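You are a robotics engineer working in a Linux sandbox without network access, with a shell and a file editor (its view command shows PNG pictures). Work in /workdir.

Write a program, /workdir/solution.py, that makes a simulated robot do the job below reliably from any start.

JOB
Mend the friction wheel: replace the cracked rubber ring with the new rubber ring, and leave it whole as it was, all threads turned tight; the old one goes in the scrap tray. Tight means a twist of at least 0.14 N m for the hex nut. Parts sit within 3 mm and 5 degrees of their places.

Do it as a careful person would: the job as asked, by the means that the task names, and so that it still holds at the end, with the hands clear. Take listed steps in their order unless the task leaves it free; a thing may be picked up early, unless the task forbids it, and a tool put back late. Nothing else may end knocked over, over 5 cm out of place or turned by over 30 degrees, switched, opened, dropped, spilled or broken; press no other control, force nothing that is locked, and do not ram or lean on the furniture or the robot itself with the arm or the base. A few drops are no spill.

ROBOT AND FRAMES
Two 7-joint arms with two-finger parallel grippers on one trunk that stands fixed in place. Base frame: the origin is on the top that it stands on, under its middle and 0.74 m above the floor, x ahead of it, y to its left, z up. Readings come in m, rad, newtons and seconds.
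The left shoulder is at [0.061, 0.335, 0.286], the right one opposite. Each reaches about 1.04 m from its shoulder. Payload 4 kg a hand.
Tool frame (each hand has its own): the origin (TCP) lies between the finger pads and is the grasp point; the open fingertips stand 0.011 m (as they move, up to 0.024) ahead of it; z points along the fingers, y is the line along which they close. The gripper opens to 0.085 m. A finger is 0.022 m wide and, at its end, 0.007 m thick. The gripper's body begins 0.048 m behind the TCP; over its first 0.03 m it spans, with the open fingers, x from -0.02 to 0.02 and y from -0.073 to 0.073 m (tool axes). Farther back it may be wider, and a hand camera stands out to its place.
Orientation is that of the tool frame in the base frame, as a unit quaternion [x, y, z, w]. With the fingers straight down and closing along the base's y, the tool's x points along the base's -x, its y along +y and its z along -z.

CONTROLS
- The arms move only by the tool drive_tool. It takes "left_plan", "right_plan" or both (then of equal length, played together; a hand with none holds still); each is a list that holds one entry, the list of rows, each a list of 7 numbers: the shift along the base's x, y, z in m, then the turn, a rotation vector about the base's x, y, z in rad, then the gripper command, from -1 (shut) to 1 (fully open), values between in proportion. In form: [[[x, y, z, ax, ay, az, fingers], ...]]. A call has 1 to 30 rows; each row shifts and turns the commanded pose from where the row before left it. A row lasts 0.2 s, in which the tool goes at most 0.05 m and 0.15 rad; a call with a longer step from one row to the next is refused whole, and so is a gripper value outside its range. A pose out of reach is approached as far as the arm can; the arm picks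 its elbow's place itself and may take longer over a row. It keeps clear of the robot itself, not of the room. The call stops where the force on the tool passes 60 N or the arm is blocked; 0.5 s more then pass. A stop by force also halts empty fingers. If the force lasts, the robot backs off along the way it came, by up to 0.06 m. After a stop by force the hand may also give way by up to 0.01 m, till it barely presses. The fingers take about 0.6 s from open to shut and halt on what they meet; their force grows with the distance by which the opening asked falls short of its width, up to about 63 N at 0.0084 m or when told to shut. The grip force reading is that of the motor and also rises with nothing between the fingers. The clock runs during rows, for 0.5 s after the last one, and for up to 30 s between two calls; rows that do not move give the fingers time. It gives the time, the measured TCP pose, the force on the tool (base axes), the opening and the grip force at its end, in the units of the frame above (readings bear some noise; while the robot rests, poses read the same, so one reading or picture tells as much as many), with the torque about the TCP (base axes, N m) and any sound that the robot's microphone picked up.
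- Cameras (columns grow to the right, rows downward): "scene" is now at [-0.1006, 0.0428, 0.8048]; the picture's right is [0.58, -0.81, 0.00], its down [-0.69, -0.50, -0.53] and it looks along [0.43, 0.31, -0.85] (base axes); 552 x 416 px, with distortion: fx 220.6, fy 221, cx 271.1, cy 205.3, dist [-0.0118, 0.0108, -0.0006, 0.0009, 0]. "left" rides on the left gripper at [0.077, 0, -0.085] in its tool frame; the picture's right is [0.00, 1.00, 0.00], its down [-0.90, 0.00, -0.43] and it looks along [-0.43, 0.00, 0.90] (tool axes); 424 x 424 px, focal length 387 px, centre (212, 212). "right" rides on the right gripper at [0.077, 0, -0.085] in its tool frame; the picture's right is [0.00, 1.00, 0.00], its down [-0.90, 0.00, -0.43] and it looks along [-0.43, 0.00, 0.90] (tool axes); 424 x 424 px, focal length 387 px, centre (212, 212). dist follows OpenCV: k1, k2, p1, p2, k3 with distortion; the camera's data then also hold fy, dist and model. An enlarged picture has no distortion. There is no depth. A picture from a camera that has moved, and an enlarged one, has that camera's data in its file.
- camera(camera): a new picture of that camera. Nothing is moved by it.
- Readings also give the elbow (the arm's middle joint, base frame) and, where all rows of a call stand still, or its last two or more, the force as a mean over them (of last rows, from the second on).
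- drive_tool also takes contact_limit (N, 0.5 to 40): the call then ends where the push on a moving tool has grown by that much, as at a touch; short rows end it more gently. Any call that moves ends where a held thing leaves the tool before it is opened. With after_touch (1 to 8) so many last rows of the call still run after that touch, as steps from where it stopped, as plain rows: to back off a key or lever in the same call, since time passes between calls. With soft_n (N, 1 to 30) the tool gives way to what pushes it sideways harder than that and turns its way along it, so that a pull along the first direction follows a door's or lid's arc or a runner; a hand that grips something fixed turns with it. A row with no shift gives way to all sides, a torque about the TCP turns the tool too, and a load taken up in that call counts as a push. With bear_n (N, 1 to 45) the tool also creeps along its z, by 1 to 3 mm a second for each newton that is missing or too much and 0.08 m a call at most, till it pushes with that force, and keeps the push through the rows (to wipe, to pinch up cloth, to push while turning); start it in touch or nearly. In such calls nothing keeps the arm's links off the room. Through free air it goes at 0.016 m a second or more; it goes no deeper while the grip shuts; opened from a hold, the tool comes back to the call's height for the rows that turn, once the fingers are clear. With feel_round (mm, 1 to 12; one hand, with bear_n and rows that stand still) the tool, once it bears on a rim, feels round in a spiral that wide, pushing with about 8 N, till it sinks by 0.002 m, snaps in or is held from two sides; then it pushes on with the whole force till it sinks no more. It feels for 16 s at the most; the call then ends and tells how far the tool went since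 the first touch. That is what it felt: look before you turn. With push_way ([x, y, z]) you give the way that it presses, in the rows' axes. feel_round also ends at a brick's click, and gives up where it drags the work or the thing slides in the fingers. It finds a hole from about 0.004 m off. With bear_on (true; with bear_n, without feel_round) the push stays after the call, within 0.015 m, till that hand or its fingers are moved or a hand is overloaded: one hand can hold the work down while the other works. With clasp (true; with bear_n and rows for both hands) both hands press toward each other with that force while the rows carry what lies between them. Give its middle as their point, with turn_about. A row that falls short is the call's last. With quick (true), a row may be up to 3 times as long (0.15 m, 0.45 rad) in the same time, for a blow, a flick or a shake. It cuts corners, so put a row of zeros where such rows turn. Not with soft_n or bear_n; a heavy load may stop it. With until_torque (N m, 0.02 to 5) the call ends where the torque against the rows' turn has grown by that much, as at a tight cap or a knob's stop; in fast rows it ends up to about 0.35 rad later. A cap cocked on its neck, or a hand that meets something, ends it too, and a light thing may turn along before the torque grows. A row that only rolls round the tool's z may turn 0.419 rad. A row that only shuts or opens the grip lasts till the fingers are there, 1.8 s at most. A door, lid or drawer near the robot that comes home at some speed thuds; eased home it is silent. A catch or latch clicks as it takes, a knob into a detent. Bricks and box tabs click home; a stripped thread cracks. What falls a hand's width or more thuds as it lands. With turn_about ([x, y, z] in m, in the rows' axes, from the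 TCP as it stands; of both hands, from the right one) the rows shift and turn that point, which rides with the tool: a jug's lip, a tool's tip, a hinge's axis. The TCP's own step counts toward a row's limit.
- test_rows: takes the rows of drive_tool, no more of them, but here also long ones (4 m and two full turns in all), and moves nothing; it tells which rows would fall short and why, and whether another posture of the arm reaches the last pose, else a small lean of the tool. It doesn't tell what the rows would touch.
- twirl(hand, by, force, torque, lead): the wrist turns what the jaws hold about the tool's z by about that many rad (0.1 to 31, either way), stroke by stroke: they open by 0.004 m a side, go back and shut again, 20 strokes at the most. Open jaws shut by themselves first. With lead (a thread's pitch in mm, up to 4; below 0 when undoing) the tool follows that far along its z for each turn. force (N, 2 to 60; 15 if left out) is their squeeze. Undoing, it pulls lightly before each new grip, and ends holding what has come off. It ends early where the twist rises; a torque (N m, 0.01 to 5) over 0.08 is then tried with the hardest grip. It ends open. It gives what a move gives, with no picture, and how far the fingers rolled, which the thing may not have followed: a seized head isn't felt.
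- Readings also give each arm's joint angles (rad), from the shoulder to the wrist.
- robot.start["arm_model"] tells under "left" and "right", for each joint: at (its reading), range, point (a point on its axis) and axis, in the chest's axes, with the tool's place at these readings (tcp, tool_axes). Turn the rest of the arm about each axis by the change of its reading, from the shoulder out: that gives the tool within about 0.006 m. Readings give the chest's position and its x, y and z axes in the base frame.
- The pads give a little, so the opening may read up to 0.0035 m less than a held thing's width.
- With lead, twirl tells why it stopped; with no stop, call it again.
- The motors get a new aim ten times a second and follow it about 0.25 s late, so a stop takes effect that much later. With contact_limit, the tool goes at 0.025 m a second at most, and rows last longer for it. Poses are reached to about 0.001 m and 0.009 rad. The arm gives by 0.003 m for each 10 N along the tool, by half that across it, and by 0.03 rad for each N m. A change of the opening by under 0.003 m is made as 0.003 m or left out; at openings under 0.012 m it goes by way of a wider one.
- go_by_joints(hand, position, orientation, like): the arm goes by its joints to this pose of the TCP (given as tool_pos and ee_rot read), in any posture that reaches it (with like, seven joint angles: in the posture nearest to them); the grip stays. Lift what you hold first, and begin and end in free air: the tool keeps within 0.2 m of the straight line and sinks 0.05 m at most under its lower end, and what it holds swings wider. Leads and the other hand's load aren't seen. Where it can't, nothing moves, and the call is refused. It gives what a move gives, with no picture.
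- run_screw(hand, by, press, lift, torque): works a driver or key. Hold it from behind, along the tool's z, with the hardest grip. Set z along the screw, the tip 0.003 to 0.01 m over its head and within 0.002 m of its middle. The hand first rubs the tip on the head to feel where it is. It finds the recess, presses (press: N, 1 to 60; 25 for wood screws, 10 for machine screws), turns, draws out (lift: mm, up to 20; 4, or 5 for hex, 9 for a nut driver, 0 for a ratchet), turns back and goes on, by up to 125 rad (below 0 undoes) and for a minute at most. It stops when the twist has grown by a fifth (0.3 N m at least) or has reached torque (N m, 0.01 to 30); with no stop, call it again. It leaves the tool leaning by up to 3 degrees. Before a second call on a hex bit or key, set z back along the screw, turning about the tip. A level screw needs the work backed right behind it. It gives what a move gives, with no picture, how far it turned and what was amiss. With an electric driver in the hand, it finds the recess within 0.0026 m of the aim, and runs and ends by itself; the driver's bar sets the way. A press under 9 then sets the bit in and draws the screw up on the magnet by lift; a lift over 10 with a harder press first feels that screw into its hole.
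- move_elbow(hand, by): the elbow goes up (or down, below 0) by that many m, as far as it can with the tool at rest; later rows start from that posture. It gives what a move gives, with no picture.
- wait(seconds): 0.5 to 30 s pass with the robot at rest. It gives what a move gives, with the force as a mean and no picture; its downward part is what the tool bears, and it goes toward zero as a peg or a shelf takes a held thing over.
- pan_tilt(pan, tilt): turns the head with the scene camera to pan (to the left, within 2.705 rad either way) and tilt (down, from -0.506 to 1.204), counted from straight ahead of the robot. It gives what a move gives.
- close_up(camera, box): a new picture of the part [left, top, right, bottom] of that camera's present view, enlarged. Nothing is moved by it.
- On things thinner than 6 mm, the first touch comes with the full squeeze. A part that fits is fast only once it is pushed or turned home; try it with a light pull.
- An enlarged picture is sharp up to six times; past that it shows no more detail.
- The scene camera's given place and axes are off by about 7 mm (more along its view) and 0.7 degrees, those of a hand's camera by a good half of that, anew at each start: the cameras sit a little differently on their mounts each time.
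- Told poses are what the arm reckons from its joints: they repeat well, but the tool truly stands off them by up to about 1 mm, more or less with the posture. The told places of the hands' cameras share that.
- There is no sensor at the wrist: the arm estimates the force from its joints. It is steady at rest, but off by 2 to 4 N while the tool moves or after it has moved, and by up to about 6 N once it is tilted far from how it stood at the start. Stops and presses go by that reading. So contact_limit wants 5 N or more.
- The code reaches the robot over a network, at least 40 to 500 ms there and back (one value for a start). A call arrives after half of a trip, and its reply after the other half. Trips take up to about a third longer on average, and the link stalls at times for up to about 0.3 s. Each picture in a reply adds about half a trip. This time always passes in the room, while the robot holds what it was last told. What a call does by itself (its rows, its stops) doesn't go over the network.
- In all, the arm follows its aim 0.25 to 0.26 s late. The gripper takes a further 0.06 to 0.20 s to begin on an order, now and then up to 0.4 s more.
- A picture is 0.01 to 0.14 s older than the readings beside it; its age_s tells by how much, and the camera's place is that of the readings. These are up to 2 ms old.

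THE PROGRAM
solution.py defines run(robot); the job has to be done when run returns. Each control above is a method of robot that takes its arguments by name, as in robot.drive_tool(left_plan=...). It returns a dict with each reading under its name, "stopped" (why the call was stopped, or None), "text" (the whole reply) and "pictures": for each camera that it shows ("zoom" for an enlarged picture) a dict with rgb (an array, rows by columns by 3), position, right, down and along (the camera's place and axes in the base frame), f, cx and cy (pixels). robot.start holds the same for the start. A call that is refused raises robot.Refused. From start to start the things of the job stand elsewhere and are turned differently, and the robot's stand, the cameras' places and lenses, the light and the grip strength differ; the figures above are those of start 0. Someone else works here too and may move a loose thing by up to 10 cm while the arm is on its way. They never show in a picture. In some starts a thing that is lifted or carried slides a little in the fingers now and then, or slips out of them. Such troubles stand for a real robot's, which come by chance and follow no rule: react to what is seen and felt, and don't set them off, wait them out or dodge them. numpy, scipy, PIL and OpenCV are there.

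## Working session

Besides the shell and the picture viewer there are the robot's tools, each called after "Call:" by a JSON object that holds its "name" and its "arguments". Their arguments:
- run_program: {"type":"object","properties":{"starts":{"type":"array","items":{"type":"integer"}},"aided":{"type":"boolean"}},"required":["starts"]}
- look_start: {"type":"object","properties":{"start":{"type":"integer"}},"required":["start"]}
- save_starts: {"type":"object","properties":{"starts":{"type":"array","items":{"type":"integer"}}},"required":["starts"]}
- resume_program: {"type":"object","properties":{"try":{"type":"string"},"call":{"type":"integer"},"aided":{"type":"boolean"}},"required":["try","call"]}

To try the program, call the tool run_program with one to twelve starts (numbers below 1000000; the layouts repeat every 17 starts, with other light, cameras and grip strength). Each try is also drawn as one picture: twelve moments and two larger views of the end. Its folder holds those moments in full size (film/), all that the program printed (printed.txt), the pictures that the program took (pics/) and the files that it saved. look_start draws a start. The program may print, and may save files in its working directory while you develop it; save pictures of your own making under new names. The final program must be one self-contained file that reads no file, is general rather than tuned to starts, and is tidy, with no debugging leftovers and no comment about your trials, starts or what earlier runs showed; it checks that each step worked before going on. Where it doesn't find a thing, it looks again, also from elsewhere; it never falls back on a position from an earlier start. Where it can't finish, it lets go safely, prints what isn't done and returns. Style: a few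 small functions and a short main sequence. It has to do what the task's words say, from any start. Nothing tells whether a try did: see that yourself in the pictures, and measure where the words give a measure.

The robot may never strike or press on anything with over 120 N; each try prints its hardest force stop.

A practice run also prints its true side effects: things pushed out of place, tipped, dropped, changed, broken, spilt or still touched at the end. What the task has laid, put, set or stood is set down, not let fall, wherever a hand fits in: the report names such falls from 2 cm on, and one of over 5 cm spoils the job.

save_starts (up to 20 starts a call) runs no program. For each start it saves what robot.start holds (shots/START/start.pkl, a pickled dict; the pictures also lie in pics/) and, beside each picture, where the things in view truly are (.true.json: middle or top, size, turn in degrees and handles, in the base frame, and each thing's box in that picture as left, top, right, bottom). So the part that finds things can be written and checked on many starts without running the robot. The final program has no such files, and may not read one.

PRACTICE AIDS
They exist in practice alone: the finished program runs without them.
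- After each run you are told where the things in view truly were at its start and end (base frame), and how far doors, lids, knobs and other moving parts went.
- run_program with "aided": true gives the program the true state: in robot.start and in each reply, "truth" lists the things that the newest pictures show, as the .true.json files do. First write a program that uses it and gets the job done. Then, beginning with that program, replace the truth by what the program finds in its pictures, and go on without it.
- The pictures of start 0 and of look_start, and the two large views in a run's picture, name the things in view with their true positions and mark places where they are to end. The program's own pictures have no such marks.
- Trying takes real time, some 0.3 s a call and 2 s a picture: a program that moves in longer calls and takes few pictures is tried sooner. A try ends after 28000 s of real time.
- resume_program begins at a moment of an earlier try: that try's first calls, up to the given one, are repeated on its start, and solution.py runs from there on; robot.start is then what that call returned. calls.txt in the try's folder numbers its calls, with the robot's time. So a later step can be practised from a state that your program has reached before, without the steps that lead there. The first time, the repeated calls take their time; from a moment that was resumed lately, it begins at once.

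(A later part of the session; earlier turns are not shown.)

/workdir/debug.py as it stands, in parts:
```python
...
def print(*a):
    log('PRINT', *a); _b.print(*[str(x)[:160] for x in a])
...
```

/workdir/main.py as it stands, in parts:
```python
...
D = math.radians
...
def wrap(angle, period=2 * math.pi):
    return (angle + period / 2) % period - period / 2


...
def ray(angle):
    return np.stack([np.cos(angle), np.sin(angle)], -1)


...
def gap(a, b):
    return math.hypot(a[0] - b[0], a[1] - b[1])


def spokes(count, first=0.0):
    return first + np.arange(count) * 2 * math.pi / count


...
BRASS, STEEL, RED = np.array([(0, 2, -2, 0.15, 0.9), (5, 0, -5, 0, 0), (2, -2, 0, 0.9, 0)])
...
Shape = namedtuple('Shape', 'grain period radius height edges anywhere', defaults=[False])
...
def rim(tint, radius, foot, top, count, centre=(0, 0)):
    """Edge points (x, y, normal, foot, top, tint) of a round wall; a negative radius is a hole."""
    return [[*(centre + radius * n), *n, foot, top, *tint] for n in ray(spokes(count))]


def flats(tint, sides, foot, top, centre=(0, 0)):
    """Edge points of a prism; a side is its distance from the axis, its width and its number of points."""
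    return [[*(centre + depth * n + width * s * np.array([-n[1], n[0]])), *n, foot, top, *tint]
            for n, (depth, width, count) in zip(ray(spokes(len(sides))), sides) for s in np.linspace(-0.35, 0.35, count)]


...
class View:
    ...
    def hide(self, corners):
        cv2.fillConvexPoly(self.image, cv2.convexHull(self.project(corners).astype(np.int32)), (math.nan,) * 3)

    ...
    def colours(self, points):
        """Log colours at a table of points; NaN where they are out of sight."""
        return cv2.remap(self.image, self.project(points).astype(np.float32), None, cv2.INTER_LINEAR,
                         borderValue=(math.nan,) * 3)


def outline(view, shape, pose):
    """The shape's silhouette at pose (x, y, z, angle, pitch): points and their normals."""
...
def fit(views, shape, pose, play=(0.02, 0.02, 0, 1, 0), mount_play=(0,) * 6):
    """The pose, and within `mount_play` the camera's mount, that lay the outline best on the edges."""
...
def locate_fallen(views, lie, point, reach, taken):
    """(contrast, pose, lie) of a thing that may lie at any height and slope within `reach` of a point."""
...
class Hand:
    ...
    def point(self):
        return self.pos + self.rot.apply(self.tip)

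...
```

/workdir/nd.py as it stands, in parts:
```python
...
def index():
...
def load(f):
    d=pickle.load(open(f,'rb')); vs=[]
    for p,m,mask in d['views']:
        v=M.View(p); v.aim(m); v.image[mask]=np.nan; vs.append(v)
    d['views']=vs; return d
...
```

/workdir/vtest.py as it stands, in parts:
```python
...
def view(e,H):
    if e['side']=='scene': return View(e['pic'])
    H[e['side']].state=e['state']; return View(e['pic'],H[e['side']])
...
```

View /tmp/m.png

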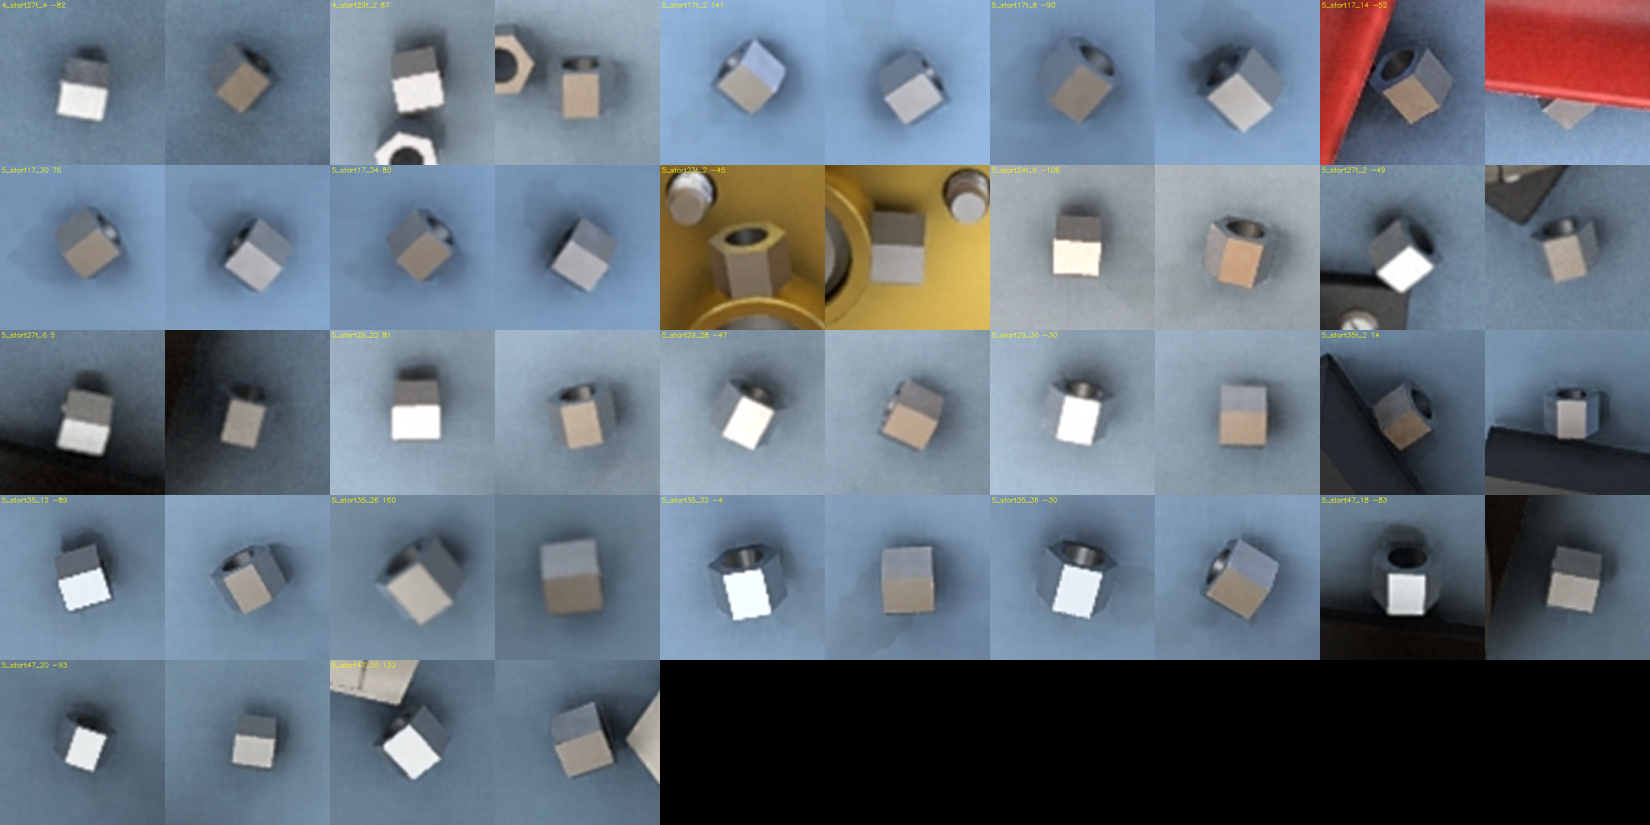

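```bash
cd /workdir && cat > ne.py <<'EOF'
import sys,time,pickle,numpy as np,main as M,nd
from multiprocessing import Pool
from main import flats,rim,STEEL,Shape,D
import cv2; cv2.setNumThreads(1)
def mk(eps,k,hw,hole=True):
    def contrast(view,shape,pose,shifts):
        points,normals=M.outline(view,shape,pose)
        inside,outside=(view.colours(points+side*shape.grain*normals+shifts[:,None]) for side in (-1,1))
        steps=np.linalg.norm((inside-outside)@M.CHANGE,axis=-1)
        rough=np.linalg.norm((inside-np.roll(inside,1,axis=1))@M.CHANGE,axis=-1)
        steps=steps/(steps+k*rough+eps)
        if hw:
            hues=shape.edges[:,9:]
            steps/=1+(np.linalg.norm(np.diff(inside)+hues,axis=-1)/(hw+0.4*np.linalg.norm(hues,axis=1)))**4
        return np.nansum(steps,axis=1)/np.maximum(np.isfinite(steps).sum(axis=1),0.6*len(normals))
    return contrast
def shapes(g):
    return [Shape(g,D(60),0.008,0.01,np.array(flats(STEEL,[(0.0065,0.006,3)]*6,0.01,0.01)+rim(STEEL,-0.004,0.01,0.01,12)),True),
            Shape(g,D(180),0.008,0.007,np.array(flats(STEEL,[(0.005,0.006,4),(0.00375,0.009,5)]*2,0.0065,0.0065)),True)]
def scan(views,shape,point,reach,d):
    w=d['wheel']; best=(0,None)
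    for hs,tk in (((0,0.004,0.014),()),((0.047,0.051),None)):
        if tk is None:
            if M.gap(point,w)>reach+0.06: continue
            r=M.scan(views,shape,np.r_[point[:2],0,0,0],reach,d['taken'],hs) if reach<0.1 else M.scan(views,shape,np.r_[w[:2],0,0,0],0.06,d['taken'],hs)
        else: r=M.scan(views,shape,np.r_[point[:2],0,0,0],reach,d['taken'],hs)
        if r[0]>best[0]: best=r
    if best[1] is None: return 0,np.zeros(5)
    p=M.fit(views,shape,best[1],(0.02,0.02,0.02,1,0))
    return np.mean([M.contrast(v,shape,p,np.zeros((1,3))) for v in views]),p
def one(a):
    (f,far,t),par,g=a; M.contrast=mk(*par); d=nd.load(f)
    for v in d['views']:
        for *spot,r,top in d['taken']: v.hide(np.c_[spot+r*M.ray(M.spokes(12)),np.full(12,top)])
    return [scan(d['views'],s,d['point'],d['reach'],d) for s in shapes(g)]
def report(I,R,verbose):
    pos=[];neg=[];wrong=0;miss=0;ang=0;n=0
    for (f,far,t),r in zip(I,R):
        k=int(r[1][0]>r[0][0]); s,p=r[k]; d=pickle.load(open(f,'rb'))
        present=t is not None and np.abs(np.array(t['centre'][:2])-d['point'][:2]).max()<d['reach']
        hit=t is not None and M.gap(p,t['centre'])<0.006; lying=t is not None and 45<t['tilt']<135
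        bad=''
        if hit:
            pos.append(s); n+=1
            if k!=lying: wrong+=1; bad='LIE'
            elif lying and abs(M.wrap(np.degrees(p[3])-t['yaw']-90,180))>30: ang+=1; bad='ANG'
            elif s<0.55: bad='low'
        else:
            neg.append(s); miss+=present; bad='MISS' if present else 'neg' if s>0.5 else ''
        if verbose and bad: print(bad,f[5:],t and (t['centre'],t['yaw'],t['tilt']),*[f'{s:.2f} {p[:3]} {np.degrees(p[3]):.0f}' for s,p in r])
    print('hits',n,'miss',miss,'lie',wrong,'ang',ang,'pos',np.percentile(pos,[0,10,50,100]).round(2),'neg',np.percentile(neg,[50,90,100]).round(2) if neg else '')
if __name__=='__main__':
    far=sys.argv[1]=='far'; I=[i for i in nd.index() if i[1]==far]
    with Pool(2) as P:
        for spec in eval(sys.argv[2]):
            t0=time.time(); R=P.map(one,[(i,spec[:-1],spec[-1]) for i in I]); print(spec,f'{time.time()-t0:.0f}s',end=' '); report(I,R,len(sys.argv)>3)
EOF
export OMP_NUM_THREADS=1 OPENBLAS_NUM_THREADS=1; python3 ne.py close "[(0.2,2,0,0.0012),(0.2,2,0.35,0.0012),(0.1,2,0.35,0.0012),(0.2,1,0.35,0.0012),(0.2,2,0.35,0.001),(0.2,2,0.35,0.0015),(0.2,4,0.35,0.001)]"
```

```text
(0.2, 2, 0, 0.0012) 5s hits 52 miss 2 lie 0 ang 3 pos [0.77 0.78 0.81 0.87] neg [0.65 0.67 0.67]
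(0.2, 2, 0.35, 0.0012) 7s hits 52 miss 2 lie 0 ang 3 pos [0.65 0.75 0.8  0.86] neg [0.59 0.6  0.61]
(0.1, 2, 0.35, 0.0012) 7s hits 52 miss 2 lie 0 ang 3 pos [0.69 0.8  0.86 0.9 ] neg [0.63 0.64 0.64]
(0.2, 1, 0.35, 0.0012) 7s hits 52 miss 2 lie 0 ang 3 pos [0.67 0.77 0.81 0.87] neg [0.63 0.66 0.67]
(0.2, 2, 0.35, 0.001) 9s hits 52 miss 2 lie 0 ang 3 pos [0.63 0.74 0.78 0.84] neg [0.55 0.56 0.56]
(0.2, 2, 0.35, 0.0015) 5s hits 52 miss 2 lie 0 ang 3 pos [0.64 0.75 0.8  0.85] neg [0.62 0.65 0.66]
(0.2, 4, 0.35, 0.001) 9s hits 52 miss 2 lie 0 ang 3 pos [0.6  0.69 0.75 0.81] neg [0.48 0.49 0.5 ]
```

```bash
cd /workdir && export OMP_NUM_THREADS=1 OPENBLAS_NUM_THREADS=1; python3 ne.py close "[(0.15,3,0.4,0.0012)]" v; python3 ne.py far "[(0.15,3,0.4,0.0015)]" v
```

```text
(0.15, 3, 0.4, 0.0012) 7s ANG 034_start27/nut_4.pkl ([0.051, 0.116, 0.007], -82.0, 90) 0.36 [0.0493 0.1149 0.0011] -9 0.81 [0.049  0.1155 0.0065] -69
MISS 035_start17/nut_14.pkl ([0.255, 0.511, 0.007], -52.0, 90) 0.29 [0.2624 0.51   0.0123] -37 0.58 [0.2613 0.5101 0.014 ] 40
MISS 035_start23/nut_2.pkl ([0.166, 0.144, 0.057], -45.0, 90) 0.28 [0.1657 0.1407 0.0481] 18 0.59 [0.1668 0.1577 0.0468] 12
ANG 035_start27/nut_2.pkl ([0.222, 0.01, 0.007], -49.0, 90) 0.37 [0.222  0.01   0.0038] -23 0.82 [0.221  0.0097 0.0072] -41
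ANG 035_start35/nut_26.pkl ([0.336, -0.343, 0.007], 160.0, 90) 0.40 [ 0.335  -0.3454  0.002 ] 12 0.81 [ 0.335  -0.3431  0.0063] -24
hits 52 miss 2 lie 0 ang 3 pos [0.71 0.76 0.81 0.87] neg [0.59 0.59 0.59]
(0.15, 3, 0.4, 0.0015) 239s ANG 034_start27/nut_3.pkl ([0.051, 0.116, 0.007], -82.0, 90) 0.39 [0.0489 0.116  0.0029] -19 0.84 [0.0496 0.1154 0.0088] -69
neg 035_start17/nut_11.pkl ([0.255, 0.511, 0.007], -52.0, 90) 0.42 [ 0.252   0.3304 -0.0021] -37 0.68 [0.219  0.3098 0.0466] 61
neg 035_start17/nut_12.pkl ([0.255, 0.511, 0.007], -52.0, 90) 0.37 [ 0.2511  0.3304 -0.0018] -5 0.58 [0.2499 0.3298 0.0001] -16
MISS 035_start17/nut_21.pkl ([0.387, 0.14, 0.005], -58.0, 180) 0.41 [ 0.2526  0.229  -0.0016] -25 0.63 [0.2517 0.2291 0.0004] 23
neg 035_start17/nut_25.pkl ([0.345, 0.473, 0.005], 85.0, 0) 0.44 [ 0.2522  0.3303 -0.0007] 35 0.71 [0.2191 0.3098 0.0467] 70
neg 035_start17/nut_37.pkl None 0.74 [ 0.3011  0.2133 -0.0009] -30 0.61 [0.2521 0.2373 0.053 ] 42
neg 035_start17/nut_40.pkl None 0.38 [ 0.146   0.2237 -0.0039] -9 0.61 [0.2192 0.3097 0.0458] -25
ANG 035_start27/nut_1.pkl ([0.222, 0.01, 0.007], -49.0, 90) 0.44 [0.2204 0.0095 0.0028] 4 0.82 [0.2202 0.0098 0.0066] -39
neg 035_start29/nut_33.pkl None 0.77 [ 0.2994 -0.1351 -0.0002] -24 0.63 [ 0.2982 -0.1362  0.0039] 33
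neg 035_start29/nut_36.pkl None 0.31 [ 0.1492 -0.1694 -0.0032] -88 0.59 [ 0.1492 -0.1695 -0.0028] 33
neg 035_start29/nut_37.pkl None 0.65 [ 0.2993 -0.1361  0.0007] 47 0.62 [ 0.2988 -0.1352  0.0021] 44
neg 035_start29/nut_38.pkl None 0.68 [ 0.2992 -0.1339 -0.0017] 45 0.59 [ 0.2979 -0.1351  0.0031] 34
MISS 035_start35/nut_1.pkl ([0.078, -0.143, 0.007], 14.0, 90) 0.33 [ 0.255  -0.2151 -0.0012] 5 0.56 [ 0.2172 -0.2395  0.0467] -78
ANG 035_start35/nut_25.pkl ([0.336, -0.343, 0.007], 160.0, 90) 0.43 [ 0.3349 -0.3435  0.0039] -29 0.86 [ 0.3355 -0.3431  0.0073] -24
neg 035_start35/nut_33.pkl ([0.324, 0.06, 0.007], -30.0, 90) 0.39 [ 0.2495 -0.2233  0.0525] 39 0.63 [ 0.2496 -0.2198 -0.0001] -17
neg 035_start35/nut_34.pkl ([0.324, 0.06, 0.007], -30.0, 90) 0.28 [ 0.34   -0.0946  0.0133] 35 0.54 [ 0.3446 -0.0867  0.0191] 67
MISS 035_start47/nut_19.pkl ([0.297, 0.017, 0.007], -93.0, 90) 0.41 [0.2015 0.121  0.0019] -5 0.67 [0.2007 0.1205 0.0034] -52
MISS 035_start47/nut_29.pkl ([0.327, 0.041, 0.007], 133.0, 90) 0.40 [0.351  0.0762 0.014 ] 1 0.67 [0.1859 0.0698 0.0484] 45
hits 51 miss 4 lie 0 ang 3 pos [0.66 0.72 0.79 0.87] neg [0.61 0.71 0.77]
```

```bash
cd /workdir && cat > ne2.py <<'EOF'
import sys,glob,pickle,numpy as np,main as M,nd,ne,ft
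from multiprocessing import Pool
old=M.contrast
def studs(a):
    (f,far,t),par=a; M.contrast=ne.mk(*par[:-1]); d=nd.load(f); w=d['wheel']; out=[]
    for v in d['views']:
        for *spot,r,top in d['taken']: v.hide(np.c_[spot+r*M.ray(M.spokes(12)),np.full(12,top)])
    for p in [w[:2]+0.035*M.ray(a) for a in M.spokes(3,w[3])]+[w[:2]+np.array(s)*0.051 for s in ((1,1),(1,-1),(-1,1),(-1,-1))]:
        if M.gap(p,t['centre'])>0.025: out.append(max(ne.scan(d['views'],s,p,0.01,d)[0] for s in ne.shapes(par[-1])))
    return max(out)
def big(f):
    d=ft.load(f); tk=[(*t[:3],0.014) if len(t)==3 else t for t in d['taken']]; out=[]
    for c in (old,ne.mk(0.15,3,0.4),ne.mk(0.3,1,0.25),ne.mk(0.2,2,0.3)):
        M.contrast=c; r=max((M.locate_fallen(d['views'],lie,d['point'],d.get('reach',0.11),tk) for lie in d['lies'][:1 if d.get('reach',0.11)>0.1 and 'wrench' in d['name'] else 2]),key=lambda r:r[0])
        t=min(d['truth'],key=lambda t:M.gap(t['centre'],r[1])) if d['truth'] else None
        out.append(f"{r[0]:.2f}/{1000*M.gap(t['centre'],r[1]) if t else 999:3.0f}")
    return f[5:],d['name'],d.get('reach',0.11)>0.1,t and t['tilt'],*out
with Pool(2) as P:
    I=[i for i in nd.index() if not i[1]]
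    for par in ((0.15,3,0.4,0.0012),(0.2,2,0.3,0.0012)):
        print(par,np.sort(P.map(studs,[(i,par) for i in I]))[-8:].round(2))
    F=[f for f in sorted(glob.glob('runs/0[23]*/fallen_*.pkl')) if 'nut' not in pickle.load(open(f,'rb'))['name'] and not ('033_start25' in f and int(f.split('_')[-1][:-4])>8)]
    for r in P.map(big,F): print(*r)
EOF
export OMP_NUM_THREADS=1 OPENBLAS_NUM_THREADS=1; time python3 ne2.py
```

```text
Still running in the background as job /tmp/bash_jobs.1000/360ea32242dd (pid 7791).
```

```bash
cd /workdir && cat /tmp/bash_jobs.1000/360ea32242dd/stdout | sed 's/fallen_//; s/.pkl//; s/_start/s/' | awk '{print}' | cut -c1-100 | head -90; cat /tmp/bash_jobs.1000/360ea32242dd/stderr | tail -3
```

```text
(0.15, 3, 0.4, 0.0012) [0.6  0.6  0.61 0.61 0.61 0.63 0.63 0.63]
(0.2, 2, 0.3, 0.0012) [0.63 0.63 0.63 0.64 0.64 0.66 0.66 0.66]
031s17/1 wrench True 91 0.00/ 24 0.00/ 44 0.00/ 44 0.00/ 44
031s17/3 wrench True 0 0.90/  1 0.76/  1 0.79/  1 0.78/  1
031s17/5 wrench True 0 0.97/  2 0.75/  2 0.82/  2 0.79/  2
031s17/7 new ring True 0 0.78/  2 0.70/  2 0.71/  2 0.72/  2
031s18/1 new ring True 1 0.76/  1 0.72/  1 0.72/  1 0.73/  1
031s21/1 new ring True 0 0.75/  2 0.68/  2 0.70/  2 0.70/  2
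031s21/2 new ring True 0 0.73/  2 0.70/  2 0.70/  2 0.72/  2
031s22/1 cracked ring True 0 0.59/  1 0.71/  1 0.64/  1 0.69/  1
031s22/10 new ring True 0 0.61/  2 0.72/  2 0.65/  2 0.70/  2
031s22/11 new ring True 0 0.70/  3 0.58/  5 0.53/ 13 0.61/  5
031s22/12 new ring True 0 0.52/  3 0.47/  5 0.46/  1 0.48/  1
031s22/13 new ring True 0 0.55/  8 0.53/  3 0.51/  4 0.53/  3
031s22/14 new ring True 0 0.53/ 13 0.48/ 11 0.50/ 11 0.50/ 11
031s22/15 new ring True 0 0.66/  9 0.55/  2 0.58/  2 0.57/  2
031s22/16 new ring True 0 0.61/  1 0.70/  1 0.64/  1 0.69/  1
031s22/17 new ring True 0 0.61/ 14 0.48/ 14 0.53/ 14 0.51/ 14
031s22/18 new ring True 0 0.51/  4 0.49/  4 0.48/  4 0.49/  4
031s22/19 new ring True 0 0.54/  5 0.52/  4 0.51/  4 0.53/  4
031s22/2 cracked ring True 0 0.72/  1 0.69/  1 0.69/  1 0.70/  1
031s22/20 new ring True 0 0.59/ 10 0.47/ 10 0.50/ 10 0.49/ 10
031s22/3 cracked ring True 0 0.59/  1 0.73/  1 0.65/  1 0.70/  1
031s22/4 cracked ring True 0 0.55/ 18 0.69/  2 0.69/  2 0.70/  2
031s22/5 cracked ring True 0 0.41/ 14 0.51/  1 0.46/  1 0.50/  1
031s22/6 cracked ring True 0 0.44/  1 0.48/  2 0.41/  2 0.46/  2
031s22/7 cracked ring True 0 0.64/  2 0.62/  2 0.59/  2 0.61/  2
031s22/8 new ring True 1 0.60/  1 0.68/  1 0.63/  1 0.67/  1
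031s22/9 new ring True 1 0.68/  5 0.49/ 12 0.54/ 12 0.52/ 12
031s24/27 new ring True 3 0.41/  1 0.65/  1 0.52/  1 0.61/  1
031s24/28 new ring True 3 0.34/  1 0.54/  2 0.44/  1 0.50/  2
031s24/29 new ring True 3 0.35/  0 0.51/  5 0.40/  1 0.46/  1
031s24/30 new ring True 3 0.40/  1 0.55/  0 0.45/  0 0.51/  0
031s24/31 new ring True 3 0.52/ 16 0.37/ 22 0.45/ 16 0.44/ 16
031s24/32 new ring True 3 0.59/  0 0.52/  2 0.44/ 10 0.43/ 10
031s24/33 new ring True 3 0.57/  4 0.51/  9 0.56/  9 0.54/  9
031s24/34 new ring True 0 0.43/  1 0.68/  1 0.55/  1 0.64/  1
031s24/35 new ring True 0 0.40/  1 0.51/  5 0.46/  2 0.49/  5
031s24/36 new ring True 0 0.34/  4 0.45/  2 0.40/  6 0.41/  2
031s24/37 new ring True 0 0.35/  5 0.52/  2 0.41/  2 0.48/  2
031s24/38 new ring True 0 0.55/ 11 0.43/ 22 0.48/ 11 0.42/ 12
031s24/39 new ring True 0 0.64/  1 0.54/  1 0.57/  1 0.56/  1
031s24/40 new ring True 0 0.65/  5 0.53/  5 0.57/  5 0.55/  5
031s25/1 new ring True 0 0.78/  2 0.72/  2 0.72/  2 0.73/  2
031s25/2 new ring True 0 0.76/  2 0.73/  2 0.73/  2 0.74/  2
031s25/3 new ring True 0 0.77/  2 0.72/  2 0.72/  2 0.74/  2
031s25/4 new ring True 0 0.77/  1 0.74/  1 0.73/  1 0.75/  1
031s25/5 new ring True 0 0.77/  2 0.74/  2 0.73/  2 0.75/  2
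031s25/6 new ring True 0 0.78/  1 0.74/  1 0.73/  1 0.74/  1
031s26/1 new ring True 1 0.59/  2 0.67/  2 0.63/  2 0.66/  2
031s26/2 new ring True 1 0.58/  4 0.58/  4 0.60/  4 0.59/  4
031s26/3 new ring True 1 0.53/  0 0.48/  0 0.48/  0 0.49/  0
031s26/4 new ring True 1 0.57/  5 0.52/  4 0.53/  5 0.53/  4
031s26/5 new ring True 1 0.47/ 18 0.52/ 10 0.47/ 10 0.50/ 10
031s26/6 new ring True 1 0.48/  9 0.57/  3 0.54/  3 0.57/  3
031s26/7 new ring True 1 0.55/  4 0.61/  4 0.58/  4 0.61/  4
031s28/1 new ring True 1 0.79/  1 0.73/  1 0.74/  1 0.74/  1
031s31/1 new ring True 1 0.78/  1 0.73/  1 0.73/  1 0.74/  1
031s32/1 new ring True 0 0.79/  1 0.74/  1 0.73/  1 0.75/  1
031s32/2 new ring True 0 0.79/  1 0.74/  1 0.74/  1 0.75/  1
031s33/1 new ring True 0 0.79/  1 0.71/  1 0.72/  1 0.73/  1
032s18/1 side plate True 0 0.72/  2 0.68/  2 0.64/  2 0.66/  2
032s18/2 side plate False 0 0.76/  2 0.68/  2 0.67/  2 0.67/  2
032s22/1 new ring True 0 0.76/  2 0.72/  2 0.72/  2 0.73/  2
032s22/2 new ring False 0 0.77/  2 0.72/  2 0.72/  2 0.73/  2
032s24/19 new ring True 0 0.80/  2 0.71/  2 0.73/  2 0.73/  2
032s24/20 new ring False 0 0.79/  1 0.69/  1 0.72/  1 0.71/  1
032s27/1 new ring True 0 0.80/  2 0.70/  2 0.73/  2 0.72/  2
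032s27/2 new ring False 0 0.79/  2 0.66/  2 0.71/  2 0.69/  2
033s17/10 new ring False 0 0.83/  1 0.71/  1 0.74/  1 0.73/  1
033s17/9 new ring True 0 0.83/  1 0.74/  1 0.75/  1 0.76/  1
033s25/5 cracked ring True 25 0.63/  5 0.62/  5 0.58/  5 0.59/  5
033s25/6 cracked ring False 25 0.74/  5 0.74/  5 0.69/  5 0.75/  5
033s25/7 cracked ring True 25 0.70/  5 0.66/  5 0.65/  5 0.66/  5
033s25/8 cracked ring False 25 0.80/  5 0.74/  5 0.74/  5 0.75/  5
033s27/5 side plate True 0 0.86/  2 0.76/  2 0.76/  2 0.76/  2
033s27/6 side plate False 0 0.88/  2 0.76/  2 0.77/  2 0.77/  2
033s29/1 side plate True 0 0.99/  2 0.88/  2 0.88/  2 0.89/  2
033s29/2 side plate False 0 0.93/  2 0.80/  2 0.81/  2 0.81/  2
034s17/1 wrench True 0 1.00/  1 0.80/  1 0.87/  1 0.84/  1
034s17/3 wrench False 0 1.00/  1 0.82/  1 0.88/  1 0.85/  1
real	12m33.090s
user	20m29.173s
sys	3m46.627s
```

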